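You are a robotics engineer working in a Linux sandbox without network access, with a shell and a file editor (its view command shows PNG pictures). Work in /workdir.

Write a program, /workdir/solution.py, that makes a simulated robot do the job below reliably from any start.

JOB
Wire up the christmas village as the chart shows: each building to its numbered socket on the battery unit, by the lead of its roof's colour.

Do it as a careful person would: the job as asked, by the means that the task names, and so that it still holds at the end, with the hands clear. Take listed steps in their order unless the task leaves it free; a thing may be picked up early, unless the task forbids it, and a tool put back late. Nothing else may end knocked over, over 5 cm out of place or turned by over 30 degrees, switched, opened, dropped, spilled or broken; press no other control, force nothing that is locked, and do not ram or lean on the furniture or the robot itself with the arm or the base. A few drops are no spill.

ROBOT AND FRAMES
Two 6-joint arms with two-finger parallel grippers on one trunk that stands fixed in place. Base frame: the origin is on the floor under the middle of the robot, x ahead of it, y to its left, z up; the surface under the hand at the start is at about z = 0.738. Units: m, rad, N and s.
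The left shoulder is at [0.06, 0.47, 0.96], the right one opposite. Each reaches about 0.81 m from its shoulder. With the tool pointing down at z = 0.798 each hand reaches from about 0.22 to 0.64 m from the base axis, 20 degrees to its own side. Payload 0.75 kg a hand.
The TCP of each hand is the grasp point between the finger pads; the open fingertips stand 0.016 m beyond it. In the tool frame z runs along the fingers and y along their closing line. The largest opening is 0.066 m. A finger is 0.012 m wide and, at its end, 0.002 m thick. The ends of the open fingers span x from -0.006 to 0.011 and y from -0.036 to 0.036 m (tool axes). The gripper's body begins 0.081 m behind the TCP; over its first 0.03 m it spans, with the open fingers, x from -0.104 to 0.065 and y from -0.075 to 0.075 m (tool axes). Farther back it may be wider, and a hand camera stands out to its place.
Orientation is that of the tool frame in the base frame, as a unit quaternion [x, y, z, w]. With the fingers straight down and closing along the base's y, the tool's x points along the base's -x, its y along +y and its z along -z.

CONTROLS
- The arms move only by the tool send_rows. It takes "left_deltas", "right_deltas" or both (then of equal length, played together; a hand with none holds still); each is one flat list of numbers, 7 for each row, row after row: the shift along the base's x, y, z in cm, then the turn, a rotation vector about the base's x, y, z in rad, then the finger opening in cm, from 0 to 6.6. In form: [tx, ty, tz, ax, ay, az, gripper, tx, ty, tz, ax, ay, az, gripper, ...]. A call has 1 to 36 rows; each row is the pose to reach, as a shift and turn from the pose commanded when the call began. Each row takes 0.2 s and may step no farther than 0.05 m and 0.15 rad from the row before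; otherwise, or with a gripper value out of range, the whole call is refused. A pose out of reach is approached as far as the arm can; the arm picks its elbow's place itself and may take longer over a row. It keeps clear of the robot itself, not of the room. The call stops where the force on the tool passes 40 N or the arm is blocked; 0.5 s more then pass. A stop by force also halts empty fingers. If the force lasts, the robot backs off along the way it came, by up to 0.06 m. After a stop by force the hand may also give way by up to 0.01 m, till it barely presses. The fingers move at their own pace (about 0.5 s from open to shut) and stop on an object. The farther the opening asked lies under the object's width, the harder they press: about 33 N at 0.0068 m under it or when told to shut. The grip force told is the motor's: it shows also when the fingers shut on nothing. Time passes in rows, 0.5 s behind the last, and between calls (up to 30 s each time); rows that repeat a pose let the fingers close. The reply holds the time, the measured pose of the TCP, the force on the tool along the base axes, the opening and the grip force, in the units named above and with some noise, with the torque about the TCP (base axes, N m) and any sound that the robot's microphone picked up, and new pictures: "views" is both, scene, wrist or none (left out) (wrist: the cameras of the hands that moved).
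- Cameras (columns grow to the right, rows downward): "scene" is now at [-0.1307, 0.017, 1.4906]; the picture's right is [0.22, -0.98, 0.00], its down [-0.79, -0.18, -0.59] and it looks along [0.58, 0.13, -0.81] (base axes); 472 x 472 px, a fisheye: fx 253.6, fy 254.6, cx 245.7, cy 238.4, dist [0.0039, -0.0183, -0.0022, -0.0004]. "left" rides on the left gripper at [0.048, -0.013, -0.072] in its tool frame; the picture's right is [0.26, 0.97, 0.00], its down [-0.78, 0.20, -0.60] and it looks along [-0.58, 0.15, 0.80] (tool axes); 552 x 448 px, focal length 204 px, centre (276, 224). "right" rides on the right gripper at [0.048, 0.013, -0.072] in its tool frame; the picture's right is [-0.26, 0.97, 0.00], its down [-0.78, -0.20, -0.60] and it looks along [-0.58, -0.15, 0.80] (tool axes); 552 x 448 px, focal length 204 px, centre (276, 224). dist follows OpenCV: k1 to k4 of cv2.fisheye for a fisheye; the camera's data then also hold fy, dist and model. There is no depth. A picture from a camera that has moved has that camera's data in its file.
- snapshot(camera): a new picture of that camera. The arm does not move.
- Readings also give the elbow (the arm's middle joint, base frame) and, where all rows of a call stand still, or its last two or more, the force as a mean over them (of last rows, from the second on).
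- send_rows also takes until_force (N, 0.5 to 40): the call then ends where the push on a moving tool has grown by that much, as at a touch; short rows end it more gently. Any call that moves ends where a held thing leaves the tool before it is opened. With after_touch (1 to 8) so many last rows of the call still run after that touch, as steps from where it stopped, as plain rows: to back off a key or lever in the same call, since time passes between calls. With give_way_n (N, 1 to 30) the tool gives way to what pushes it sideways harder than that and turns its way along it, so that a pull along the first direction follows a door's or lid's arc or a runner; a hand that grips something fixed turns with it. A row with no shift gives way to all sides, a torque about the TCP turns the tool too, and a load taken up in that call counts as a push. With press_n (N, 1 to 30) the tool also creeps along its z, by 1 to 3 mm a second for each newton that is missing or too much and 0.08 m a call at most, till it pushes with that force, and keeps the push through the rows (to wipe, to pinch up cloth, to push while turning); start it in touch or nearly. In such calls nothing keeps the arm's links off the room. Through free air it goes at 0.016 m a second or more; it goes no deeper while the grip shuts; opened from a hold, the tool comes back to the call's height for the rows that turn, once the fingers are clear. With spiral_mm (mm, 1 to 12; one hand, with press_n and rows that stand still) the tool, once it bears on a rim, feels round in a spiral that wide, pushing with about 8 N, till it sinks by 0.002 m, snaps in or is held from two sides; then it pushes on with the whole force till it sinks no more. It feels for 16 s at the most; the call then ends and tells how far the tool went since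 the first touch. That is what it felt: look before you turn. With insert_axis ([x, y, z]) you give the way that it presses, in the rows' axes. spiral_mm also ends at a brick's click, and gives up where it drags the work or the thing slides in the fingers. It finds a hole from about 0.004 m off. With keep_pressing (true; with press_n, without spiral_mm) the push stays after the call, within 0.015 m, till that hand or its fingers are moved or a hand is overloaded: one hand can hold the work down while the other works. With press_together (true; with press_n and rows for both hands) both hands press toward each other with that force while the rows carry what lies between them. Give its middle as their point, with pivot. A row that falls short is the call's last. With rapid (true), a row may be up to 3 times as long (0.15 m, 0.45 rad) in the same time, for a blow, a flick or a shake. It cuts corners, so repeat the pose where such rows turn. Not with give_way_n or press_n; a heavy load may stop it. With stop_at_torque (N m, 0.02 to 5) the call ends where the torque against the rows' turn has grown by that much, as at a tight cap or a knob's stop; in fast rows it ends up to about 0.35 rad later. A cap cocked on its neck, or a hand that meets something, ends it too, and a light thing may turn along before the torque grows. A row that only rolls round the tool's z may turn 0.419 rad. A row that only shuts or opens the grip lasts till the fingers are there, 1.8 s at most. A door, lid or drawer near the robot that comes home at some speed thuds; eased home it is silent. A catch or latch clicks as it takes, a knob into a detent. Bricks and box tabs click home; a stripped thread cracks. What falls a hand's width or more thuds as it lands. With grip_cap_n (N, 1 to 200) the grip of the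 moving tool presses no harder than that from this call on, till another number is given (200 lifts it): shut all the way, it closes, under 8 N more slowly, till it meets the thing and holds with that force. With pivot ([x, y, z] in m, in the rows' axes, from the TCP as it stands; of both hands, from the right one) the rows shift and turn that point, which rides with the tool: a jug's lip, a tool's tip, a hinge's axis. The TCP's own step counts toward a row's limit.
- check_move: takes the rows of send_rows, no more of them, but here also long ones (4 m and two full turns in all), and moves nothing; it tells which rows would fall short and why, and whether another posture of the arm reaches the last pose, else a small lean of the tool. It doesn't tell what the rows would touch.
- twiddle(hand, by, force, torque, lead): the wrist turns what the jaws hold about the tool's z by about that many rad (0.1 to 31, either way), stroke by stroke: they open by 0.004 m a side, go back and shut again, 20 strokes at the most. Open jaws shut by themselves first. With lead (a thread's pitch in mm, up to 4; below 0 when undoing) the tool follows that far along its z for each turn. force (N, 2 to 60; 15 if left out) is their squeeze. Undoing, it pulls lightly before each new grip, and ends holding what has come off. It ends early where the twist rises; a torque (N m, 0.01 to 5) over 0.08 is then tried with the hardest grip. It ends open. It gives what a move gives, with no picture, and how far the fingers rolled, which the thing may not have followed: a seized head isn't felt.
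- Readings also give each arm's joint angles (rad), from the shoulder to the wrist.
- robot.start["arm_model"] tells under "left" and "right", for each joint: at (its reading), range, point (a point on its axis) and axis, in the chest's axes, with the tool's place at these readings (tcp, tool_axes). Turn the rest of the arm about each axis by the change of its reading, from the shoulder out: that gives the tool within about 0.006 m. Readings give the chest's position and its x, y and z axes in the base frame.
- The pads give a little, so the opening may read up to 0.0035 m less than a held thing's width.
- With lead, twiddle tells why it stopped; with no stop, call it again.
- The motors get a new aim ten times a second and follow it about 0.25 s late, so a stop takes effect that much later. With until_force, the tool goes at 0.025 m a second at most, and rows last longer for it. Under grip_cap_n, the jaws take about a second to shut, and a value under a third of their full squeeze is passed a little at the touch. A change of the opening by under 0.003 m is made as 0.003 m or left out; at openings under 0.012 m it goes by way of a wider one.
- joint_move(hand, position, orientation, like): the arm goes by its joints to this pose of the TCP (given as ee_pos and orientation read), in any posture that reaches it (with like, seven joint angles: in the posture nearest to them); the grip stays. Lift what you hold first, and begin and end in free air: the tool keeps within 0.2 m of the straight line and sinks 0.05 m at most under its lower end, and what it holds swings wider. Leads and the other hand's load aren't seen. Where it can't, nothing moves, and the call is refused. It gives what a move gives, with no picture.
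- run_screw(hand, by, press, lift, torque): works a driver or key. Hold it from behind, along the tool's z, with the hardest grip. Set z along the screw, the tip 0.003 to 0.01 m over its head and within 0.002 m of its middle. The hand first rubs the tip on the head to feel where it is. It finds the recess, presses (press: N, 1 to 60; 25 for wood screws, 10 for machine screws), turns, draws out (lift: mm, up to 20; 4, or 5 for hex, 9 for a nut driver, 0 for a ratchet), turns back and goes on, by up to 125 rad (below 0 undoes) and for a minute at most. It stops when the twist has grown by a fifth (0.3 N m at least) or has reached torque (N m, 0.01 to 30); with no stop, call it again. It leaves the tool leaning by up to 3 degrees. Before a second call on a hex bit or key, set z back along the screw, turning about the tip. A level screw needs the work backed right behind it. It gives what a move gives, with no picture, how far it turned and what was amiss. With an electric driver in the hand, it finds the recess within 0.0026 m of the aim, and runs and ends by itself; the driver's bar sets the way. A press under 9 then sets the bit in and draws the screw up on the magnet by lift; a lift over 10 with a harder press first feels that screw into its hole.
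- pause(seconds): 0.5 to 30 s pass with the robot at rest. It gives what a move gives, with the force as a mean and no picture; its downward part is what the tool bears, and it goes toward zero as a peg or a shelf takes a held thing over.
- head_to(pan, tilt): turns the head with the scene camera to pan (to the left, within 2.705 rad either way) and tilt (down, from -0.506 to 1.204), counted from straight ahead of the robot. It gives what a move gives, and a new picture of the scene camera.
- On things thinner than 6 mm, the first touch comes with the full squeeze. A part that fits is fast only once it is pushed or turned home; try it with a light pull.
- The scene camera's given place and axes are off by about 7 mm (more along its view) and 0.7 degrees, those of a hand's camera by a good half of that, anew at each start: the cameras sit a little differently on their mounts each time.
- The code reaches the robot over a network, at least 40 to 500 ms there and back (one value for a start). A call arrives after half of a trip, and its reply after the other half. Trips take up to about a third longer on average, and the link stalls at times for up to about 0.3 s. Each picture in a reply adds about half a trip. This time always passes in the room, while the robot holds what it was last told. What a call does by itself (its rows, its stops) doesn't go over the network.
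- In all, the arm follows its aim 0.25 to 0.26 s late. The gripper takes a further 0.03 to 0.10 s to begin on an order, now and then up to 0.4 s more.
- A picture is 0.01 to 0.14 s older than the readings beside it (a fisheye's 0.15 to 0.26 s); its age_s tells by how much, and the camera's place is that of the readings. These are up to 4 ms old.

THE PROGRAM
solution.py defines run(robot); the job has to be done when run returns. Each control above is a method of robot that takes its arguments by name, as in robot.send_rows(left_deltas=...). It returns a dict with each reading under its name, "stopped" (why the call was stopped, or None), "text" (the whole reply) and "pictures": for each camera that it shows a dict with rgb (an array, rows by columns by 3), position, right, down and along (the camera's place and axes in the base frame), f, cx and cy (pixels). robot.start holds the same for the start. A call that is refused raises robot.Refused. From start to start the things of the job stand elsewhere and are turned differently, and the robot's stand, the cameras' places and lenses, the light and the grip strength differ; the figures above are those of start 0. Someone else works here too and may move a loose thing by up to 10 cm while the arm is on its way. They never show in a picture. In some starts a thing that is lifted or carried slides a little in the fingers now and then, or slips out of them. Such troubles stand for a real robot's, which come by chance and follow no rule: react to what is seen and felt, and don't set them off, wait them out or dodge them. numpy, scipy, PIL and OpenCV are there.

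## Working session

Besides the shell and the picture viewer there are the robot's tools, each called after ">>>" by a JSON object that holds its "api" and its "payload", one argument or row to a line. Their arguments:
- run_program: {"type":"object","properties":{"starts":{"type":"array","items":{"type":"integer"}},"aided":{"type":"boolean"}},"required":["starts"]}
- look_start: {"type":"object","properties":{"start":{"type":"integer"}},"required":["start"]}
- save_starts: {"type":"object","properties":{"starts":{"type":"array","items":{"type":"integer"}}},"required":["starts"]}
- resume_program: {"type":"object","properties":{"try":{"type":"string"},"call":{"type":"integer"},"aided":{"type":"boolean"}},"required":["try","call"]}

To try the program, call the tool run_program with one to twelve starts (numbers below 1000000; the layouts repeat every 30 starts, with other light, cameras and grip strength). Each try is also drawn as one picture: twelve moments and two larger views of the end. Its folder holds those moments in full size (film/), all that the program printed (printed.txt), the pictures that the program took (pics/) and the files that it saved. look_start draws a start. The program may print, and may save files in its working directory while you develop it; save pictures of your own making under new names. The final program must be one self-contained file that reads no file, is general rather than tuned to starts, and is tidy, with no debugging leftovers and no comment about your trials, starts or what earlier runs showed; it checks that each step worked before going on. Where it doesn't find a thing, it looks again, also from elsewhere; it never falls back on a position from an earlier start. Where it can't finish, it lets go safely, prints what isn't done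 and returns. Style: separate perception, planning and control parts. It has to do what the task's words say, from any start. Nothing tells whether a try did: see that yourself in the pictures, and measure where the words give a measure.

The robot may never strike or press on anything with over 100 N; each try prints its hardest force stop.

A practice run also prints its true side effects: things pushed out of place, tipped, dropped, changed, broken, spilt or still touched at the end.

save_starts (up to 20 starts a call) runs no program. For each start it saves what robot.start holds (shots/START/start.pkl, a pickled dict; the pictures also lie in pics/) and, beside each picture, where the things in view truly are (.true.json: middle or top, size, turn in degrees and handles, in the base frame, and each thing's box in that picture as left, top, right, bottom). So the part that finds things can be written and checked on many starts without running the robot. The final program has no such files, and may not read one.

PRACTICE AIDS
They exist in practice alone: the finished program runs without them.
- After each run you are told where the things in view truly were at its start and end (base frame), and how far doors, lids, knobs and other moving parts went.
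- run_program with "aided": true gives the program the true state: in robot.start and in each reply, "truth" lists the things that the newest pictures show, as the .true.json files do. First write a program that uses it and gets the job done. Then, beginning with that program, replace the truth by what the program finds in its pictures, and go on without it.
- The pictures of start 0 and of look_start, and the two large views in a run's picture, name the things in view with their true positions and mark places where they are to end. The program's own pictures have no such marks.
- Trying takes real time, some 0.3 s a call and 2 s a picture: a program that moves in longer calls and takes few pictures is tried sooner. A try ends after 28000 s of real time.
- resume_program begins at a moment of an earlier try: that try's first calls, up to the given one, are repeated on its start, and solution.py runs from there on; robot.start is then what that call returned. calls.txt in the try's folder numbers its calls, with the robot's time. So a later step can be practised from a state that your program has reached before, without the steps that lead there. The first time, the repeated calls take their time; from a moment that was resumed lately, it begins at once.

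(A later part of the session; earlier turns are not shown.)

```bash
cd /workdir; cat src/34z_cords*; cat src/55_handling*
```

```text
# ----------------------------------------------------------------------------
# Perception: the cords
# ----------------------------------------------------------------------------

def cord_mask(patch, white):
    """The cells that differ in hue from the table, or lie on a thin line that is brighter and more colourful."""
    def ground(image):
        disc = cv2.getStructuringElement(cv2.MORPH_ELLIPSE, (int(0.011 / patch.cell) | 1,) * 2)
        return cv2.morphologyEx(np.where(patch.seen, image, 9), cv2.MORPH_OPEN, disc)

    ratio = patch.rgb / white
    rich, bright = np.ptp(ratio, axis=-1), ratio.max(-1)
    off_hue = abs(wrap(hue(ratio) - hue(ratio[patch.seen].sum(0))))
    return patch.seen & (abs(chroma(ratio)) > 0.25) & (
        (off_hue > 0.22) & (rich > 0.1) | (rich > 1.25 * ground(rich) + 0.04) & (bright > 1.12 * ground(bright)))


def cords_beside(view, frame):
    """The places along a frame's x at which cords cross the lanes to both sides of a plug that lies in its origin."""
    patch = Patch(view, frame, 0.07, 0.04, 0.001)
    x, y, _ = np.moveaxis(frame.to_local(patch.points), -1, 0)
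    patch.seen &= abs(y) > 0.009
    return x[(cord_mask(patch, view.white) & (abs(y) < 0.016)).sum(1) > 2, 0]


def cords_below(view, table):
    """The places on the table at which a view shows cords."""
    radius = view.camera.p[2] - table
    patch = Patch(view, Pose(np.r_[view.camera.p[:2], table + 0.004]), radius, radius, 0.0015)
    return patch.points[::3, ::3][(mean_over(cord_mask(patch, view.white), np.ones((3, 3))) > 0.3)[::3, ::3]]


def lead_masks(ratio, ground):
    """For each colour, the cells that show a lead of it before this ground; both are given in shares of white."""
    richer = np.ptp(ratio, axis=-1) / (np.ptp(ground, axis=-1) + 0.03)
    off_ground = abs(wrap(hue(ratio) - hue(ground))) * (abs(chroma(ratio)) > 0.15)
    stands_out = (richer > 1.25) | (off_ground > 0.9) | (richer > 0.85) & (off_ground > 0.22)
    nearest = abs(wrap(hue(ratio)[..., None] - hue(list(COLOURS.values())))).argmin(-1)
    return {colour: stands_out & (nearest == number) for number, colour in enumerate(COLOURS)}


def overlaps(view, village):
    """For pairs of colours (upper, lower): in how many cells the one's cord is seen to break the other's."""
    def along_lines(mask, cells):
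        rows, columns = np.moveaxis(cells[:, None, None] + lines + 20, -1, 0)
        return np.pad(mask, 20)[rows, columns].mean(-1)

    lines = np.rint([np.outer(np.r_[-19:-7:2, 9:20:2], heading(yaw)[:2]) for yaw in np.arange(0, 3.1, 0.1)]).astype(int)
    radius, counts = 1.2 * (view.camera.p[2] - village.table), Counter()
    patch = Patch(view, Pose(np.r_[view.camera.p[:2], village.table + 0.004]), radius, radius, 0.001)
    patch.seen &= ~np.any([flat.covers(patch.points, 0.02) for flat in village.flats()[1:]], 0)
    masks = lead_masks(patch.rgb / view.white, cv2.medianBlur(patch.rgb.astype(np.uint8), 31) / view.white)
    wide = {colour: mean_over(mask & patch.seen, np.ones((3, 3))) > 0.2 for colour, mask in masks.items()}
    for upper, lower in permutations(masks, 2):
        over, under = (along_lines(wide[colour], np.argwhere(masks[upper] & wide[upper] & ~wide[lower]))
                       for colour in (upper, lower))
        counts[upper, lower] = np.sum(((under == 1) & (over < 0.5)).any(1) & ((over > 0.7) & (under < 0.5)).any(1))
    return counts


def cords_at(view, plug):
    """Two masks of a held plug's portrait: where another cord shows on the plug, and where any shows close by."""
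    patch, x, y = portrait(view, plug)
    itself = (abs(x) < 0.0115) & (abs(y) < 0.0035) | (abs(x + 0.016) < 0.0045) & (abs(y) < 0.0015)
    around = (x > -0.021) & (abs(y) < 0.014) & (abs(y) > np.interp(x, (0.013, 0.014, 0.024, 0.025), (0.004, 0.003, 0.003, -1)))
    ratio = patch.rgb / view.white
    ground = ratio[patch.seen][np.argsort(np.ptp(ratio[patch.seen], axis=-1))]
    ground = np.median(ground[len(ground) // 2:], 0)
    off_own, off_ground = (abs(wrap(hue(ratio) - hue(colour))) for colour in (np.median(ratio[itself], 0), ground))
    apart = (off_own > 0.3) & (off_ground > 0.22) | (x > 0.021) | (x > -0.005) & (abs(y) > 0.0085)
    leads = np.any(list(lead_masks(ratio, ground).values()), 0) & (np.ptp(ratio, axis=-1) > 0.12)
    return (abs(chroma(ratio)) > 0.35) & np.array([itself & (off_own > 0.3), around & apart & leads])


def unveiled(view, colour):
    """The view with the cords of other colours painted out, so that a plug under them shows whole."""
    ratio = view.rgb / view.white
    table = np.median(ratio[view.free > 0], 0)
    off_own, off_table = (abs(wrap(hue(ratio) - hue(known))) for known in (COLOURS[colour], table))
    foreign = ((off_own > 0.35) & (off_table > 0.35) & (view.vividness > 0.2) & (np.ptp(ratio, axis=-1) > 0.07))
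    clean = View(view.picture, view.calibration, view.angles, view.free)
    clean.rgb[:] = cv2.inpaint(view.rgb.astype(np.uint8), cv2.dilate(foreign.astype(np.uint8), np.ones((3, 3))),
                               3, cv2.INPAINT_NS)
    return clean
# ----------------------------------------------------------------------------
# Control: one hand at work
# ----------------------------------------------------------------------------

# Where the pin is while the hole is looked at: before, over and beside it. The last three are for when cords hide it.
SIGHTING_STATIONS = [(0.04, 0.06, 0), (0, 0.045, 0), (0, 0.012, 0), (0.015, 0.03, 0), (0, 0.06, 0.02), (0, 0.06, -0.02)]
SLEEVE_AT = 0.018                           # from a plug's middle
PINCH_DEPTH = 0.0185                        # so far below a sleeve a held pin would end when the fingertips pinch it
CORD_CELLS = 18                             # how much of a held plug's portrait a cord covers at least
OVER_CORD = 0.0035                          # the height at which fingertips pass over a lying cord
MOST_SNAGS = 3                              # after so many tries to get rid of it, a slack cord may come along
TUG = 3.2                                   # N; more than friction shows while the hand rises
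HELD_BACK = 0.009                           # more than a free hand falls short of its aim
HARDEST_PUSH = 31                           # N; one step more still stays under the robot's own limit
RIGHTING = 2000                             # N for each metre that the pushing hand has drifted


class Hand:
    """Looks at things with one arm, takes plugs, lays them down and plugs them in."""

    def __init__(self, arm, village):
        self.arm, self.village = arm, village
        self.planner = PlugPlanner(arm, village)
        self.grasp = self.held = self.origin = None       # the held plug: in the tool's frame, and as it lay
        self.parked = False
        self.snags = Counter()              # how often a cord has come along with a plug of each colour
        self.middles_seen = [0.0]           # where, between the fingers, the camera has shown held plugs

    def go(self, posture, low=False):
        path = self.planner.route(posture, self.held, low)
        if path is None:
            raise Setback(f"there is no clear way for the {self.arm.hand} arm")
        self.parked = False
        self.arm.travel(path)
        NOTE(" go", self.arm.hand, len(path), np.round(np.degrees(posture)))

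    def begin(self, option, low=False):
        self.planner.tried.append(option.posture)
        self.go(option.posture, low)

    def park(self):
        if not self.parked:
            self.go(self.planner.rest_posture())
            self.parked = True

    def look_at(self, points, directions, distances):
        """A view of all these points, or None."""
        postures = self.planner.viewpoints(points, directions, distances)
        if not postures:
            return None
        self.go(min(postures, key=lambda q: effort(q, self.arm.posture)))
        if self.arm.opening != WIDE_OPEN:
            self.arm.grip(WIDE_OPEN)
        return self.arm.look()

    def pick(self, plug, option):
        arm, grasp, crossed = self.arm, option.move, False
        NOTE("PICK", arm.hand, plug, np.degrees([grasp.dip, grasp.skew, grasp.lean]), option.cost)
        arm.grip(grasp.opening)
        self.begin(option)
        if self.village.lying(plug):
            plug, crossed = self.come_down_on(plug, grasp)
        else:
            for up in (JUST_OVER, 0.004, 0):
                arm.glide(grasp.pose(plug, 0, up), 0.006)
        arm.grip(0)
        NOTE("  shut", arm.reading("grip_width"), arm.reading("finger_force"), np.round((arm.pose.p - grasp.pose(plug).p) * 1e3, 1))
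        if not arm.holds_plug():
            KEEP("miss", arm.look(), plug=plug)
            raise Setback(f"the fingers did not get the {plug.colour} plug alone")
        self.grasp = Grasp(np.arctan2(-arm.pose.R[2, 2], arm.pose.R[2, 0]), 0, grasp.sense)
        self.held, self.origin, gripping = self.grasp.held(plug.colour), plug, arm.pose
        self.lift(plug, grasp, crossed)
        view = arm.look()
        self.check_grip(view)
        on_top, pinched = self.carried_cords(view)
        if on_top:
            self.shed_cord(off_the_cord(plug, self.village, backward=self.snags[plug.colour] % 2 == 0))
        if pinched and self.village.lying(plug) and self.snags[plug.colour] < MOST_SNAGS:
            self.grip_higher(gripping)
            self.lift(plug, grasp, crossed=True)
            KEEP("regrip", arm.look(), held=self.held, pose=arm.pose)
            self.shed_cord(self.planner.off_to_the_side(plug))

    def lift(self, plug, grasp, crossed):
        """Raise the plug that has just been gripped; from under a cord it is first drawn back."""
        if crossed and self.planner.can_slide(plug, grasp, 0.035):
            self.carry(grasp.pose(plug, 0.035, 0.008), 0.006)
        self.carry(grasp.way(plug)[0])

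    def grip_higher(self, gripping):
        """Put the plug back and take it with the very fingertips, which pass over a cord that lies beside it."""
        arm = self.arm
        for up in (JUST_OVER, OVER_CORD, OVER_CORD):
            arm.glide(gripping.shifted(up * UP), 0.006)
        arm.grip(RELEASE_OPENING)
        KEEP("regrip", arm.look(), held=self.held, pose=arm.pose)
        arm.grip(0)
        NOTE("  REGRIP", arm.reading("grip_width"), np.round((arm.pose.p - gripping.p) * 1e3, 1))
        if not arm.holds_plug():
            raise Setback(f"the {self.held.colour} plug slipped")

    def carry(self, goal, pace=0.012):
        """Glide with a plug, and feel whether a cord holds it back."""
        self.arm.glide(goal, pace)
        if np.hypot(*(self.arm.pose.p - goal.p)[:2]) > HELD_BACK:
            self.shed_cord(off_the_cord(self.origin, self.village, backward=False))

    def shed_cord(self, elsewhere):
        """Lay a plug that has brought a cord along about where this one lies, to take it anew."""
        NOTE("  SHED", elsewhere)
        self.snags[elsewhere.colour] += 1
        self.origin = elsewhere
        self.lay()
        raise Setback(f"a cord has come along with the {elsewhere.colour} plug")

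    def carried_cords(self, view):
        """Whether a cord shows on the held plug, and whether one shows close by it, while the hand goes to and fro."""
        arm = self.arm
        suspects, (_, across, along) = cords_at(view, self.held.carried(arm.pose)), arm.pose.R.T
        for aside in (-0.015, 0.015):
            if suspects.sum((1, 2)).max() > CORD_CELLS:
                NOTE("  SUSPECT", suspects.sum((1, 2)))
                arm.glide(arm.pose.shifted(aside * np.sign(across[0]) * across - 0.015 * along))
                suspects = cords_at(arm.look(), self.held.carried(arm.pose)) & [
                    mean_over(suspect, np.ones((size, size))) > 0.1 for suspect, size in zip(suspects, (3, 7))]
                KEEP("suspect", arm.look(), held=self.held, pose=arm.pose)
                NOTE("  then", suspects.sum((1, 2)))
        return suspects.sum((1, 2)) > CORD_CELLS

    def come_down_on(self, plug, grasp):
        """Set the open fingers down round a lying plug; gives that as last seen, and whether cords cross it."""
        arm = self.arm
        view = arm.look()
        found = refind_plug(view, plug)
        KEEP("pick", view, plug=plug, found=found)
        if found is None:
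            raise Setback(f"the {plug.colour} plug is not where it was seen")
        cords = cords_beside(view, Pose.level(found.middle + 0.004 * UP, yaw_of(grasp.sense * found.axis)))
        back = self.planner.run_up(found, grasp, cords)
        NOTE("  SHOVEL" if back else "  refound", back, np.round((found.middle - plug.middle) * 1e3, 1), round(found.score, 2), np.round(cords[::3] * 1e3))
        arm.glide(grasp.pose(found, back, JUST_OVER))
        plug = refind_plug(arm.look(), found) or found
        if back:
            arm.touch_down(grasp.pose(plug, back), 0.005)
            rest = arm.pose.p[2] - grasp.pose(plug).p[2]
            arm.glide(grasp.pose(plug, 0, rest + 0.003), 0.004)
            arm.touch_down(grasp.pose(plug, 0, rest), 0.003)
        else:
            self.land(grasp.pose(plug), self.village.off_the_wall(plug))
        return plug, np.any(abs(cords) < PLUG_HALF)

    def land(self, pose, outward):
        """Set the fingers down; if one comes to rest on top of a wall, try again farther out."""
        arm = self.arm
        arm.touch_down(pose, 0.005)
        for out in (0.0025, 0.005, 0.0075):
            if outward.any() and arm.pose.p[2] - pose.p[2] > 0.007:
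                NOTE("  ON WALL", np.round((arm.pose.p - pose.p) * 1e3, 1))
                arm.glide(pose.shifted(out * outward + JUST_OVER * UP), 0.004)
                arm.touch_down(pose.shifted(out * outward), 0.005)

    def check_grip(self, view):
        if not self.arm.holds_plug():
            KEEP("lost", view)
            raise Setback(f"the {self.held.colour} plug slipped")
        self.held = held_plug(view, self.arm.mount, self.held)
        self.middles_seen.append(self.held.middle[1])
        self.held.middle[1] = np.median(self.middles_seen)
        NOTE("  held", np.round(self.held.middle * 1e3, 1), round(np.degrees(np.arctan2(self.held.axis[0], self.held.axis[2])), 1), round(self.held.score, 2))
        KEEP("held", view, held=self.held, pose=self.arm.pose)

    def lay(self, taker=None):
        """Put the held plug down, turned so that the taker can plug it in; with no taker, by a short, low way."""
        arm = self.arm
        plug, option = self.planner.laying(self.origin, self.grasp, taker and taker.planner)
        if plug is None:
            raise Setback("there is no room to lay the plug down")
        NOTE("LAY", arm.hand, plug)
        self.begin(option, low=not taker)
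        arm.glide(option.move.pose(plug, 0, JUST_OVER))
        arm.touch_down(option.move.pose(plug), 0.005)
        self.village.loose.insert(0, plug)
        self.let_go()
        return plug

    def draw_out(self, plug, option):
        """Draw a plug away from a wall that it lies against."""
        arm, pinch = self.arm, option.move
        NOTE("DRAW", arm.hand, plug, np.degrees(pinch.dip), pinch.side, option.cost)
        arm.grip(PINCH_OPENING)
        self.begin(option)
        plug = refind_plug(arm.look(), plug) or plug
        _, over, on, out = pinch.way(plug)
        arm.glide(over)
        KEEP("pinch", arm.look(), plug=plug)
        arm.touch_down(on, 0.006)
        arm.grip(0)
        NOTE("  pinched", arm.reading("grip_width"), np.round((arm.pose.p - on.p) * 1e3, 1))
        KEEP("pinch", arm.look(), plug=plug)
        arm.glide(arm.pose.shifted(out.p - on.p), 0.004)
        KEEP("pinch", arm.look(), plug=plug)
        drawn = arm.reading("grip_width") > BODY_HALF
        self.let_go(PINCH_OPENING)
        if not drawn:
            raise Setback(f"the {plug.colour} plug could not be drawn into the open")
        self.village.loose.insert(0, replace(plug, middle=plug.middle + (out.p - on.p) * [1, 1, 0], score=1.0))

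    def let_go(self, opening=RELEASE_OPENING):
        arm = self.arm
        arm.bear(0)
        arm.grip(opening)
        self.held = None
        self.withdraw()

    def withdraw(self):
        """Draw the fingers back from under any cord; among other cords the hand first rises, unless one tugs at it."""
        arm = self.arm
        for pose in self.planner.way_up() if self.held or self.planner.hemmed_in() else []:
            arm.glide(pose)
            if arm.reading("mean force")[2] < -TUG:
                NOTE("  TUG")
                break
        arm.glide(arm.pose.shifted(0.025 * UP - 0.05 * arm.pose.R[:, 2]))

    def recover(self):
        """After a setback: put down what is held, get clear of the work, and shun the move that failed."""
        self.planner.failed += self.planner.tried[-1:]
        with suppress(Setback):
            if self.held and self.arm.holds_plug():
                if self.arm.pose.R[2, 0] < 0:
                    self.withdraw()
                self.lay(self)
                return
        with suppress(Setback):
            if not self.parked:
                self.let_go()

    def plug_in(self, end):
        arm = self.arm
        insertion, view = self.approach(end)
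        hole = self.close_in(insertion, self.village.socket(end).p, view)
        arm.snapped = False
        for ahead in (-0.0014, -0.0034, 0.001):
            if self.enter(insertion, hole + ahead * heading(insertion.azimuth)):
                break
            arm.bear(0)
            arm.glide(arm.pose.shifted(0.008 * UP), 0.004)
            self.check_grip(arm.look())
        else:
            raise Setback("the pin did not find the socket")
        upright = self.seat(insertion, hole)
        self.let_go()
        view = arm.look()
        KEEP("seated", view, hole=hole, end=end)
        if not (arm.snapped or upright) or shows_empty(view, hole):
            raise Setback("the plug did not stay in its socket")
        self.village.seated.add(end)
        if not arm.snapped:
            self.village.unsnapped.add(end)

    def approach(self, end):
        """Bring the plug before its socket, also if that has been moved; gives the insertion and a view."""
        for _ in range(3):
            option = cheapest(self.planner.insertions(self.held, self.village.socket(end), 1.15), self.arm.posture)
            if option is None:
                break
            NOTE("INSERT", end, self.village.socket(end).p, round(np.degrees(option.move.azimuth)), option.cost)
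            self.begin(option)
            view = self.arm.look()
            if follow_socket(view, self.village, end) < 2 * NOTABLE_SHIFT:
                return option.move, view
            NOTE("MOVED", end)
        raise Setback(f"the {self.arm.hand} hand can't bring the plug to its socket")

    def close_in(self, insertion, hole, view):
        """Bring the pin near the hole, looking at both on the way; gives the hole's place."""
        arm, rays, level = self.arm, [], hole[2]
        across = heading(insertion.azimuth + np.pi / 2)
        for count, (back, up, aside) in enumerate(SIGHTING_STATIONS):
            if count:
                self.carry(insertion.pose(self.held, hole + aside * across, back, up))
                view = arm.look()
            self.check_grip(view)
            seen = sight_hole(view, hole, 0.007 if rays else 0.014)
            KEEP("hole", view, hole=hole, seen=seen)
            if seen is not None:
                rays.append((view.camera.p, seen))
                NOTE("  hole", np.round((seen - hole) * 1e3, 1), np.round(crossing(rays, level) * 1e3, 1))
                hole = crossing(rays, level)
            if count >= 2 and len(rays) >= 2:
                break
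        if not rays:
            raise Setback("the socket is not to be seen")
        if count > 2:
            arm.glide(insertion.pose(self.held, hole, 0, 0.03))
            arm.glide(insertion.pose(self.held, hole, 0, 0.012))
        return hole

    def tip_from(self, hole):
        return self.arm.pose.to_world(self.held.tip) - hole

    def enter(self, insertion, hole):
        """Set the pin on the hole and work it in; tells whether it has gone in."""
        arm = self.arm
        for up in (0.007, 0.0045, 0.003, 0.003, 0.003):
            arm.glide(insertion.pose(self.held, hole, 0, up), 0.002)
            if up <= 0.003 and np.hypot(*self.tip_from(hole)[:2]) < 0.0007:
                break
        if np.hypot(*self.tip_from(hole)[:2]) > 0.006:
            raise Setback("something holds the hand back")
        for up in (0, -0.002, -0.004):
            arm.glide(insertion.pose(self.held, hole, 0, up), 0.0015)
            if self.tip_from(hole)[2] - up > 0.0012:
                break
        touched = self.tip_from(hole)[2]
        for push in (4, 6.5, 9, 9):
            arm.bear(push, 0.002)
            if self.tip_from(hole)[2] < max(-0.0032, touched - 0.003):
                break
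        NOTE("  ENTER", self.tip_from(hole)[2] < max(-0.0022, touched - 0.002), push, round(touched * 1e3, 1), np.round(self.tip_from(hole) @ turn(UP * insertion.azimuth) * 1e3, 1), _tilt(self))
        KEEP("entered", None, hole=hole, held=self.held, pose=arm.pose, arm=arm.hand, azimuth=insertion.azimuth)
        return self.tip_from(hole)[2] < max(-0.0022, touched - 0.002)

    def seat(self, insertion, hole):
        """Push the plug till it snaps home, if need be on its shoulder; else tells whether it stands upright."""
        arm, plug = self.arm, None
        with suppress(Setback):
            self.push(0.008)
        self.held = self.grasp.held(self.held.colour)
        if not arm.snapped:
            with suppress(Setback):
                arm.grip(RELEASE_OPENING)
                self.press_shoulder(insertion, Plug(self.held.colour, hole + HALF_SEATED * UP, -UP))
        for beyond in (0.001, 0.001, 0.004, -0.003, 0.002, 0):
            with suppress(Setback):
                plug = None if arm.snapped else self.look_over(insertion, hole)
                if plug is None:
                    break
                self.press_shoulder(insertion, plug, beyond)
        return bool(plug) and plug.score > 0.4 and np.hypot(*(plug.middle - hole)[:2]) < 0.005

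    def press_shoulder(self, insertion, plug, beyond=0.0):
        """Pinch a standing plug's sleeve, bring that over its pin (or so far beyond), and push."""
        arm, sleeve = self.arm, plug.middle - SLEEVE_AT * plug.axis
        for pace in (0.006, 0.002, 0.002):
            arm.glide(insertion.pose(self.held, sleeve, 0, -PINCH_DEPTH), pace)
        arm.grip(0)
        NOTE("  SHOULDER", arm.reading("grip_width"), _tilt(self))
        shift = (plug.tip - sleeve) * [0.9, 0.9, 0] + beyond * heading(insertion.azimuth)
        if np.linalg.norm(shift) > 0.0025:
            upright = arm.pose.shifted(shift)
            for _ in range(2):
                arm.glide(upright, 0.002)
            NOTE("  righted", arm.reading("grip_width"), _tilt(self))
        if arm.reading("grip_width") > 0.0006:
            self.push(0.016)

    def look_over(self, insertion, hole):
        """Let go of a plug that stands in a socket, and look at it on the way up; gives it as it leans, or None."""
        arm, views = self.arm, []
        arm.grip(RELEASE_OPENING)
        for up in (0.005, 0.022, 0.04):
            arm.glide(insertion.pose(self.held, hole, 0, up), 0.006)
            views.append(arm.look())
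            KEEP("over", views[-1], hole=hole, colour=self.held.colour)
        plug = standing_plug(views, hole, self.held.colour)
        NOTE("  STANDS", np.round((plug.middle - hole) * 1e3, 1), np.round(np.degrees(plug.axis[:2]), 1), round(plug.score, 2), _tilt(self))
        return None if plug.score < 0.2 or shows_empty(views[-1], hole) else plug

    def push(self, depth):
        """Push down ever harder, without drifting aside, till the plug snaps in or the hand has sunk so far."""
        arm, start = self.arm, self.arm.pose.p
        for push in range(5, 36, 3):
            drift = arm.pose.p - start
            if arm.snapped or drift[2] < -depth or arm.reading("mean force")[2] > HARDEST_PUSH:
                break
            arm.bear(push, aside=np.clip(-RIGHTING * drift * [1, 1, 0], -5, 5))
            NOTE("  press", push, np.round((arm.pose.p - start) * 1e3, 1), arm.reading("mean force"), _tilt(self), arm.reading("grip_width"))
        arm.bear(0)
        NOTE("  HOME", arm.snapped, push - 3, np.round((arm.pose.p - start) * 1e3, 1), _tilt(self))
```

```bash
cd /workdir; cat src/00_header* src/10_geometry* src/20_model* src/40_planning*
```

```text
"""Wire up the christmas village as its chart shows.

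The head camera finds the battery unit. Each arm then calibrates its joints and its camera on
the unit's markings, and the hand cameras read the chart and find the buildings and the plugs.
Every lead goes into its building first and into its numbered socket afterwards.

Parts: geometry, models, perception, planning, control, the job. Units: m, rad, N.
"""
from collections import Counter
from contextlib import suppress
from dataclasses import dataclass, field, replace
from functools import cached_property, lru_cache, partial
from itertools import combinations, permutations, product

import cv2
import numpy as np
from scipy.optimize import least_squares
from scipy.spatial.transform import Rotation
# ----------------------------------------------------------------------------
# Geometry and kinematics
# ----------------------------------------------------------------------------

UP = np.array([0.0, 0.0, 1.0])
SIDE = {"left": 1.0, "right": -1.0}
JOINTS = [0, 1, 3, 4, 5, 6]                 # the moving ones of the seven readings
UPPER_ARM = np.array([0.05955, 0.0, 0.3])
FOREARM = 0.3
WRIST_TO_TCP = 0.1997
WRIST_REACH = 0.604
TOOL_IN_WRIST = np.array([[0.0, 0, 1], [0, 1, 0], [-1, 0, 0]])


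def unit(v):
    v = np.asarray(v, float)
    return v / np.linalg.norm(v, axis=-1, keepdims=True)


def turn(rotvec):
    return cv2.Rodrigues(np.asarray(rotvec, float))[0]


def rotvec_of(matrix):
    return Rotation.from_matrix(matrix).as_rotvec()


def heading(yaw):
    return np.array([np.cos(yaw), np.sin(yaw), 0.0])


def yaw_of(v):
    return float(np.arctan2(v[1], v[0]))


def wrap(angle):
    return (angle + np.pi) % (2 * np.pi) - np.pi


def ramp(value, none, full, least=0.0):
    """The share, from least to 1, of the way from none to full at which a value lies."""
    return np.clip((value - none) / (full - none), least, 1)


def angle_between(a, b):
    return float(np.arccos(np.clip(unit(a) @ unit(b), -1, 1)))


def frame_from(z, x):
    """The rotation with this z axis whose x axis is nearest to the given one."""
    z = unit(z)
    x = unit(x - z * (x @ z))
    return np.column_stack([x, np.cross(z, x), z])


class Pose:
    """A rigid frame: origin p, axes in the columns of R."""

    def __init__(self, p, R=None):
        self.p = np.array(p, float)
        self.R = np.eye(3) if R is None else np.array(R, float)

    @staticmethod
    def level(p, yaw):
        return Pose(p, turn(UP * yaw))

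    def __mul__(self, other):
        return Pose(self.p + self.R @ other.p, self.R @ other.R)

    def inverse(self):
        return Pose(-self.R.T @ self.p, self.R.T)

    def to_world(self, points):
        return np.asarray(points, float) @ self.R.T + self.p

    def to_local(self, points):
        return (np.asarray(points, float) - self.p) @ self.R

    def shifted(self, by):
        return Pose(self.p + by, self.R)

    def toward(self, other, share):
        """The pose that lies this share of the way to the other one."""
        return Pose(self.p + share * (other.p - self.p),
                    turn(share * rotvec_of(other.R @ self.R.T)) @ self.R)

    @property
    def yaw(self):
        return yaw_of(self.R[:, 0])


class Kinematics:
    """Waist, shoulder, elbow and a spherical wrist."""

    def __init__(self, hand, model, chest):
        self.sign = -SIDE[hand]
        self.shoulder = np.array(model["point"][1]) + np.round(chest, 3)
        self.limits = np.array(model["range"])[JOINTS]

    def chain(self, q):
        """The tool's pose, and each joint's axis and place."""
        s = self.sign
        waist = turn([0, 0, s * q[0]])
        upper = waist @ turn([0, q[1], 0])
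        fore = upper @ turn([0, q[2] - np.pi / 2, 0])
        rolled = fore @ turn([s * q[3], 0, 0])
        bent = rolled @ turn([0, q[4], 0])
        elbow = self.shoulder + upper @ UPPER_ARM
        wrist = elbow + fore[:, 0] * FOREARM
        tool = Pose(wrist + bent[:, 0] * WRIST_TO_TCP, bent @ turn([s * q[5], 0, 0]) @ TOOL_IN_WRIST)
        axes = [s * UP, waist[:, 1], waist[:, 1], s * fore[:, 0], rolled[:, 1], s * bent[:, 0]]
        places = [self.shoulder, self.shoulder, elbow, wrist, wrist, wrist]
        return tool, np.array(axes), np.array(places)

    def forward(self, q):
        return self.chain(q)[0]

    def jacobian(self, q, point):
        """How a point that rides with the tool moves with each joint (3 x 6)."""
        _, axes, places = self.chain(q)
        return np.cross(axes, point - places).T

    def _reach(self, point, tip):
        """Waist, shoulder and elbow that bring a tip (in the forearm's frame) nearest to a point."""
        v = point - self.shoulder
        out = np.sqrt(max(v[0]**2 + v[1]**2 - tip[1]**2, 1e-6))
        upper, fore = np.linalg.norm(UPPER_ARM), np.hypot(tip[0], tip[2])
        span = np.clip(np.hypot(out, v[2]), abs(upper - fore) + 0.01, upper + fore - 0.001)
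        rise = np.arctan2(v[2], out) + np.arccos((upper**2 + span**2 - fore**2) / (2 * upper * span))
        fold = np.arccos((span**2 - upper**2 - fore**2) / (2 * upper * fore))
        slant = np.arctan2(UPPER_ARM[2], UPPER_ARM[0])
        return [self.sign * (yaw_of(v) - np.arctan2(tip[1], out)), slant - rise,
                fold + np.arctan2(tip[2], tip[0]) - slant + np.pi / 2]

    def placed(self, point, wrist):
        """The posture with these wrist angles that brings the TCP nearest to a point."""
        hand = turn([self.sign * wrist[0], 0, 0]) @ turn([0, wrist[1], 0])[:, 0]
        return np.r_[self._reach(point, hand * WRIST_TO_TCP + [FOREARM, 0, 0]), wrist]

    def stretch(self, pose):
        """How far the wrist is from the shoulder."""
        return np.linalg.norm(pose.p - pose.R[:, 2] * WRIST_TO_TCP - self.shoulder)

    def postures(self, pose):
        """The two elbow-up postures that reach a pose (none if out of reach), limits aside."""
        s = self.sign
        if not 0.15 < self.stretch(pose) < WRIST_REACH:
            return []
        arm = self._reach(pose.p - pose.R[:, 2] * WRIST_TO_TCP, [FOREARM, 0, 0])
        fore = turn(UP * s * arm[0]) @ turn([0, arm[1] + arm[2] - np.pi / 2, 0])
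        m = fore.T @ pose.R @ TOOL_IN_WRIST.T
        bend = np.arccos(np.clip(m[0, 0], -1, 1))
        return [np.array([*arm, s * np.arctan2(k * m[1, 0], -k * m[2, 0]), k * bend,
                          s * np.arctan2(k * m[0, 1], k * m[0, 2])]) for k in (1, -1)]

    def nearest(self, pose, like):
        """The posture for a pose that continues from the given one."""
        found = [like + wrap(q - like) for q in self.postures(pose)]
        return min(found, key=lambda q: np.abs(q - like).sum(), default=None)

    def margin(self, q):
        return float(np.minimum(q - self.limits[:, 0], self.limits[:, 1] - q).min())
# ----------------------------------------------------------------------------
# Models of the hand and of the things
# ----------------------------------------------------------------------------

TABLE_GUESS = 0.74                          # only to begin the search for the true height
SOCKETS = 6
SOCKET_PITCH = 0.04
RING_RADIUS, HOLE_RADIUS = 0.0092, 0.0035
DIGIT_OFFSET = -0.029                       # from a socket toward the unit's front
UNIT_HEIGHT, BASE_HEIGHT, HOUSE_HEIGHT, CHART_HEIGHT = 0.036, 0.018, 0.16, 0.3
CHART_SLOPE = np.radians(55)
PLUG_RADIUS, BODY_HALF, PLUG_HALF = 0.006, 0.013, 0.023     # pin and cord sleeve end at PLUG_HALF
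HALF_SEATED = 0.019                         # the height of a plug's middle over its socket before it snaps home
COLOURS = {"red": (0.95, 0.29, 0.28), "orange": (1.1, 0.65, 0.35), "yellow": (1.15, 1.08, 0.48),
           "green": (0.4, 0.74, 0.42), "blue": (0.38, 0.57, 0.94), "purple": (0.62, 0.4, 0.78)}   # shares of white
WIDE_OPEN = 0.066

# Cross-sections in the tool frame: z, x from, x to, y from, y to (fingers: y from the pad).
FINGER = np.array([[0.0155, -0.0015, 0.0085, 0, 0.002], [-0.042, -0.0135, 0.022, 0, 0.023],
                   [-0.055, -0.016, 0.030, 0, 0.027], [-0.081, -0.010, 0.024, 0, 0.027]])
HAND_PARTS = [[[-0.081, -0.030, 0.035, -0.075, 0.075], [-0.115, -0.030, 0.035, -0.075, 0.075]],
              [[-0.095, -0.103, -0.030, -0.022, 0.022], [-0.135, -0.118, -0.030, -0.022, 0.022]],
              [[-0.070, 0.040, 0.056, -0.028, 0.028], [-0.082, 0.035, 0.067, -0.028, 0.028],
               [-0.100, 0.035, 0.060, -0.028, 0.028]],
              [[-0.115, -0.050, 0.035, -0.035, 0.035], [-0.235, -0.055, 0.035, -0.035, 0.035]]]
CAMERA_BACK = np.array([0.06, 0, -0.1])
OWN_PLATE = np.array([0.1, 0, 0.83])        # the grey plate between the arms, which shows the head camera's colour cast


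def finger_sections(opening, side):
    return np.c_[FINGER[:, :3], side * (FINGER[:, 3:] + opening / 2)]


def outline_points(sections, step):
    """Points all over the skin of a body that is given by rectangular cross-sections."""
    def spread(a, b):
        return np.linspace(a, b, 2 + int(np.max(np.abs(b - a)) / step))

    sections, points = np.array(sections), []
    for near, far in zip(sections, sections[1:]):
        for z, x0, x1, y0, y1 in spread(near, far):
            points += [(x, y, z) for x in spread(x0, x1) for y in spread(y0, y1)
                       if x in (x0, x1) or y in (y0, y1) or z == sections[0, 0]]
    return np.array(points)


@lru_cache(maxsize=None)
def hand_points(opening):
    fingers = [outline_points(finger_sections(opening, side), 0.008) for side in (1, -1)]
    return np.vstack(fingers + [outline_points(part, 0.018) for part in HAND_PARTS])


@dataclass
class Block:
    """An upright obstacle: its extent along x and y of a level frame, and its top's height."""
    frame: Pose
    x: tuple
    y: tuple
    top: float

    def beside(self, points):
        local = self.frame.to_local(points)[..., :2]
        return np.maximum([self.x[0], self.y[0]] - local, local - [self.x[1], self.y[1]])

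    def shrunk(self, by):
        return replace(self, x=(self.x[0] + by, self.x[1] - by), y=(self.y[0] + by, self.y[1] - by))

    def covers(self, points, margin=0.0):
        return self.beside(points).max(-1) < margin

    def distance(self, points):
        gaps = np.concatenate([self.beside(points), points[..., 2:] - self.top], -1)
        return np.linalg.norm(np.maximum(gaps, 0), axis=-1) + np.minimum(gaps.max(-1), 0)


def socket_places():
    """The sockets in the battery unit's frame (x to its back, y to its left), number 1 first."""
    return np.outer((SOCKETS - 1) / 2 - np.arange(SOCKETS), [0, SOCKET_PITCH, 0])


@dataclass(eq=False)
class Plug:
    colour: str
    middle: np.ndarray
    axis: np.ndarray                                # toward the pin
    score: float = 0.0
    seen_from: np.ndarray = field(default=None, repr=False)

    def carried(self, frame):
        """The plug in the outer frame, where it is given in this one."""
        return Plug(self.colour, frame.to_world(self.middle), frame.R @ self.axis, self.score)

    @property
    def tip(self):
        return self.middle + PLUG_HALF * self.axis

    def block(self):
        return Block(Pose.level(self.middle, yaw_of(self.axis)), (-0.02, 0.02), (-0.004, 0.004), self.middle[2] + 0.004)


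@dataclass(frozen=True)
class End:
    """One of the twelve connections to make."""
    colour: str
    at_unit: bool

    def __str__(self):
        return f"{self.colour} lead at the {'battery unit' if self.at_unit else 'building'}"


@dataclass
class Village:
    """What is known of the things on the table."""
    table: float = TABLE_GUESS
    unit: Pose = None                               # on top, in the middle of the row of sockets
    face: np.ndarray = None                         # the markings on the unit's top
    buildings: dict = field(default_factory=dict)   # by colour: at the socket, x toward the house
    chart: list = None                              # the colour for each of the unit's sockets
    loose: list = field(default_factory=list)       # plugs, as they were last seen lying
    cords: np.ndarray = field(default_factory=lambda: np.zeros((0, 3)))    # places at which cords were last seen
    overlaps: Counter = field(default_factory=Counter)                     # how clearly one lead lay on another
    seated: set = field(default_factory=set)        # ends
    unsnapped: set = field(default_factory=set)     # those of them that were not heard to go home

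    def socket(self, end):
        if end.at_unit:
            return self.unit * Pose(socket_places()[self.chart.index(end.colour)])
        return self.buildings[end.colour]

    def side(self, colour):
        """1 for the buildings in the left half of the row, -1 for the others."""
        return 1 if self.buildings[colour].p[1] > np.median([frame.p[1] for frame in self.buildings.values()]) else -1

    def plugs(self, colour, least=0.0):
        """The two likeliest loose plugs of a colour, as far as they have this score."""
        return sorted((plug for plug in self.loose if plug.colour == colour and plug.score >= least),
                      key=lambda plug: -plug.score)[:2]

    def flats(self):
        """What a plug can lie on."""
        return [Block(self.unit, (-1, 1), (-1, 1), self.table),
                Block(self.unit, (-0.044, 0.036), (-0.125, 0.125), self.table + UNIT_HEIGHT),
                *(Block(frame, (-0.022, 0.102), (-0.05, 0.05), self.table + BASE_HEIGHT)
                  for frame in self.buildings.values())]

    def flat_under(self, place):
        table, *raised = self.flats()
        return max((flat for flat in raised if flat.covers(place) and flat.top < place[2] + PLUG_RADIUS),
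                   key=lambda flat: flat.top, default=table)

    def off_the_wall(self, plug):
        """The level direction away from a base or the unit that a plug lies close by; zero if there is none."""
        around = np.array([heading(yaw) for yaw in np.radians(range(0, 360, 10))])
        return sum((around[flat.beside(plug.middle + 0.002 * around).max(-1).argmax()] for flat in self.flats()
                    if flat.top > plug.middle[2] and flat.covers(plug.middle, 0.025)), np.zeros(3))

    def lying(self, plug):
        """The plug set level on what is under it, or None if it hangs or leans."""
        height = self.flat_under(plug.middle).top + PLUG_RADIUS
        if plug.middle[2] > height + 0.007 or abs(plug.axis[2]) > 0.3:
            return None
        return Plug(plug.colour, np.r_[plug.middle[:2], height], heading(yaw_of(plug.axis)), plug.score)

    def uprights(self):
        """The houses, the seated plugs and the chart."""
        row = Pose([np.median([frame.p[0] for frame in self.buildings.values()]), 0, 0])
        sockets = [self.socket(end) for end in self.seated]
        width = (-PLUG_RADIUS, PLUG_RADIUS)
        return [*(Block(frame, (0.03, 0.102), (-0.046, 0.046), self.table + HOUSE_HEIGHT)
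                  for frame in self.buildings.values()),
                *(Block(socket, width, width, socket.p[2] + BODY_HALF + PLUG_HALF) for socket in sockets),
                Block(row, (0.15, 1), (-1, 1), self.table + CHART_HEIGHT)]

    def blocks(self):
        """All obstacles; until the buildings are found, generous steps over where they may be."""
        if self.buildings:
            return self.flats() + self.uprights()
        ahead = Pose([self.unit.p[0] if self.unit else 0.4, 0, 0])
        return [Block(ahead, (-1, 1), (-1, 1), self.table + 0.07),
                Block(ahead, (0.06, 1), (-1, 1), self.table + HOUSE_HEIGHT + 0.01),
                Block(ahead, (0.22, 1), (-1, 1), self.table + CHART_HEIGHT)]
# ----------------------------------------------------------------------------
# Planning: postures, routes and places to look from
# ----------------------------------------------------------------------------

JOINT_MARGIN = 0.1
MOST_STRETCH = 0.596
LEAST_BEND = 0.25                           # rows can't follow a wrist that is nearly straight
FOREARM_RADIUS = 0.045
OVER_CORDS = 0.145                          # the height at which a held plug passes over arched cords
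ARCH = 0.09                                 # how far from its plug such an arch may stand
GAZE = unit([0.0, -0.62, 1.0])              # in the camera's frame, into the part free of fingers


class Planner:
    """Chooses one arm's motions among the known obstacles. Postures are true joint angles."""

    def __init__(self, arm, village):
        self.arm, self.village, self.kinematics = arm, village, arm.kinematics
        shoulder = Pose(self.kinematics.shoulder)
        self.body = [Block(shoulder, (-1, 0.123), (-2, 2), shoulder.p[2] - 0.128),      # the plate under the arms
                     Block(shoulder, (-0.1, 0.1), (-0.11, 0.11), shoulder.p[2] + 0.04)]

    def margin(self, q):
        return self.kinematics.margin(q - self.arm.calibration.offsets)

    def postures(self, pose, any_bend=False):
        return [q for q in self.kinematics.postures(pose) if self.margin(q) > JOINT_MARGIN
                and (any_bend or q[4] > LEAST_BEND) and self.kinematics.stretch(pose) < MOST_STRETCH]

    def clearance(self, q, opening, blocks):
        """The least distance of the hand and the forearm from the obstacles."""
        tool, _, places = self.kinematics.chain(q)
        hand, forearm = tool.to_world(hand_points(opening)), np.linspace(places[2], places[3], 10)
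        points = np.vstack([hand, forearm])
        radii = np.r_[np.zeros(len(hand)), np.full(len(forearm), FOREARM_RADIUS)]
        lowest = (points[:, 2] - radii).min()
        read = self.kinematics.forward(q - self.arm.calibration.offsets).to_world(hand_points(opening))
        return min([(block.distance(points) - radii).min() for block in blocks if block.top > lowest - 0.05]
                   + [2 * block.distance(read).min() for block in self.body] + [0.05])

    def legs(self, start, goal, stray, depth=4):
        """Postures between which even joint motion keeps the TCP near the straight line."""
        forward = self.kinematics.forward
        middle = (forward(start).p + forward(goal).p) / 2
        off = forward((start + goal) / 2).p - middle
        if depth == 0 or (np.linalg.norm(off) < stray and off[2] > -0.03):
            return [goal]
        halfway = self.kinematics.placed(middle, (start + goal)[3:] / 2)
        return self.legs(start, halfway, stray, depth - 1) + self.legs(halfway, goal, stray, depth - 1)

    def hemmed_in(self):
        """Whether the camera hangs under the hand where the cord of a seated plug may arch."""
        tool, sockets = self.arm.pose, map(self.village.socket, self.village.seated)
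        camera = tool.to_world(CAMERA_BACK)
        return tool.R[2, 0] < 0 and any(np.hypot(*(socket.p - camera)[:2]) < ARCH for socket in sockets)

    def way_up(self):
        """The poses by which the camera rises ahead of arched cords, which it would hook on going back."""
        tool = self.arm.pose
        ahead = np.clip(MOST_STRETCH + 0.004 - self.kinematics.stretch(tool), 0, 0.012) * heading(yaw_of(tool.R[:, 2]))
        return [tool.shifted(min(up / 0.02, 1) * ahead + up * UP) for up in (0.012, 0.02, 0.032, 0.044, 0.056)]

    def route(self, goal, held, low):
        """A clear way from here, over the cords unless it is to be low; with a plug it keeps near the straight line."""
        start, blocks, opening = self.arm.posture, self.village.blocks(), self.arm.opening
        stray, room = (0.03, 0.04) if held else (0.1, 0.03)
        ends = [(self.kinematics.forward(q).p, q[3:]) for q in (start, goal)]
        wanted = min(room, *(self.clearance(q, opening, blocks) - 0.003 for q in (start, goal)))
        lowest = self.village.table + OVER_CORDS
        level = max(lowest, *(place[2] for place, _ in ends))
        heights = [lowest, *(level + np.array([0.01, 0.04, 0.08, 0.13, 0.2])), 0]
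        best = (-np.inf, None)
        for height, share in product(sorted(heights) if low else heights, (1, 0.3)):
            stops = [start, *(self.kinematics.placed(np.r_[place[:2], height], wrist)
                              for place, wrist in ends if height > place[2] + 0.01), goal]
            path = [q for a, b in zip(stops, stops[1:]) for q in self.legs(a, b, stray * share)]
            swept = np.vstack([np.linspace(a, b, 2 + int(effort(a, b) / 0.12)) for a, b in zip([start] + path, path)])
            clearance = min(self.clearance(q, opening, blocks) for q in swept[1:])
            if min(map(self.margin, path)) < 0.02:
                continue
            if clearance >= wanted:
                return path
            best = max(best, (clearance, path), key=lambda option: option[0])
        return best[1] if best[0] > min(0, wanted) else None

    def rest_posture(self):
        """Fingers down, close before the shoulder: clear of the table, the other arm and the head's view."""
        place = self.kinematics.shoulder + [0.24, 0.03 * SIDE[self.arm.hand], 0.09]
        return self.kinematics.postures(Pose(place, frame_from(-UP, -heading(0))))[0]

    def viewpoints(self, points, directions, distances, any_bend=False):
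        """Postures from which the open hand's camera sees all the points."""
        target, blocks, mount = np.mean(points, 0), self.village.blocks(), self.arm.mount
        free, aimed = self.arm.free_pixels(WIDE_OPEN), frame_from(GAZE, np.array([1.0, 0, 0])).T
        found = []
        for direction, distance, spin in product(directions, distances, np.radians(np.arange(0, 360, 30))):
            axes = frame_from(direction, heading(0.1)) @ turn(UP * spin) @ aimed
            camera = Pose(target - direction * distance, axes)
            tool = camera * mount.inverse()
            pixels = self.arm.lens.pixels(camera.to_local(points)).astype(int)
            if tool.R[2, 2] > -0.15 or (pixels < 8).any() or (pixels >= self.arm.lens.size - 8).any():
                continue
            if free[pixels[:, 1], pixels[:, 0]].all() and self.in_front(tool):
                found += [q for q in self.postures(tool, any_bend) if self.clearance(q, WIDE_OPEN, blocks) > 0.02]
        return found

    def in_front(self, tool):
        """Whether the hand and wrist keep well away from the robot's own trunk and shoulder."""
        ends = np.array([tool.p, tool.p - tool.R[:, 2] * WRIST_TO_TCP]) - self.kinematics.shoulder
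        return ends[:, 0].min() > 0.08 and np.linalg.norm(ends[:, :2], axis=1).min() > 0.2


def looking_down(azimuths, dips):
    """Directions of view for all pairs of these angles, given in degrees."""
    return [heading(a) * np.cos(d) - UP * np.sin(d) for a, d in product(np.radians(azimuths), np.radians(dips))]


def effort(a, b):
    """About how long it takes from one posture to another."""
    return float(np.linalg.norm((a - b) * [2, 2, 2, 1, 1, 1]))


def varied(postures, start, count):
    """Some postures that differ as much as can be, in an order that makes a short tour."""
    weighted = np.array(postures) * [3, 3, 3, 1, 1.5, 0.7]
    chosen = [int(np.argmin([effort(q, start) for q in postures]))]
    while len(chosen) < min(count, len(postures)):
        chosen.append(int(np.linalg.norm(weighted[:, None] - weighted[chosen], axis=-1).min(1).argmax()))
    tour = [start] + [postures[i] for i in chosen]
    for _, (i, j) in product(range(4), combinations(range(1, len(tour) + 1), 2)):
        other = tour[:i] + tour[i:j][::-1] + tour[j:]
        if sum(map(effort, other, other[1:])) < sum(map(effort, tour, tour[1:])):
            tour = other
    return tour[1:]
```

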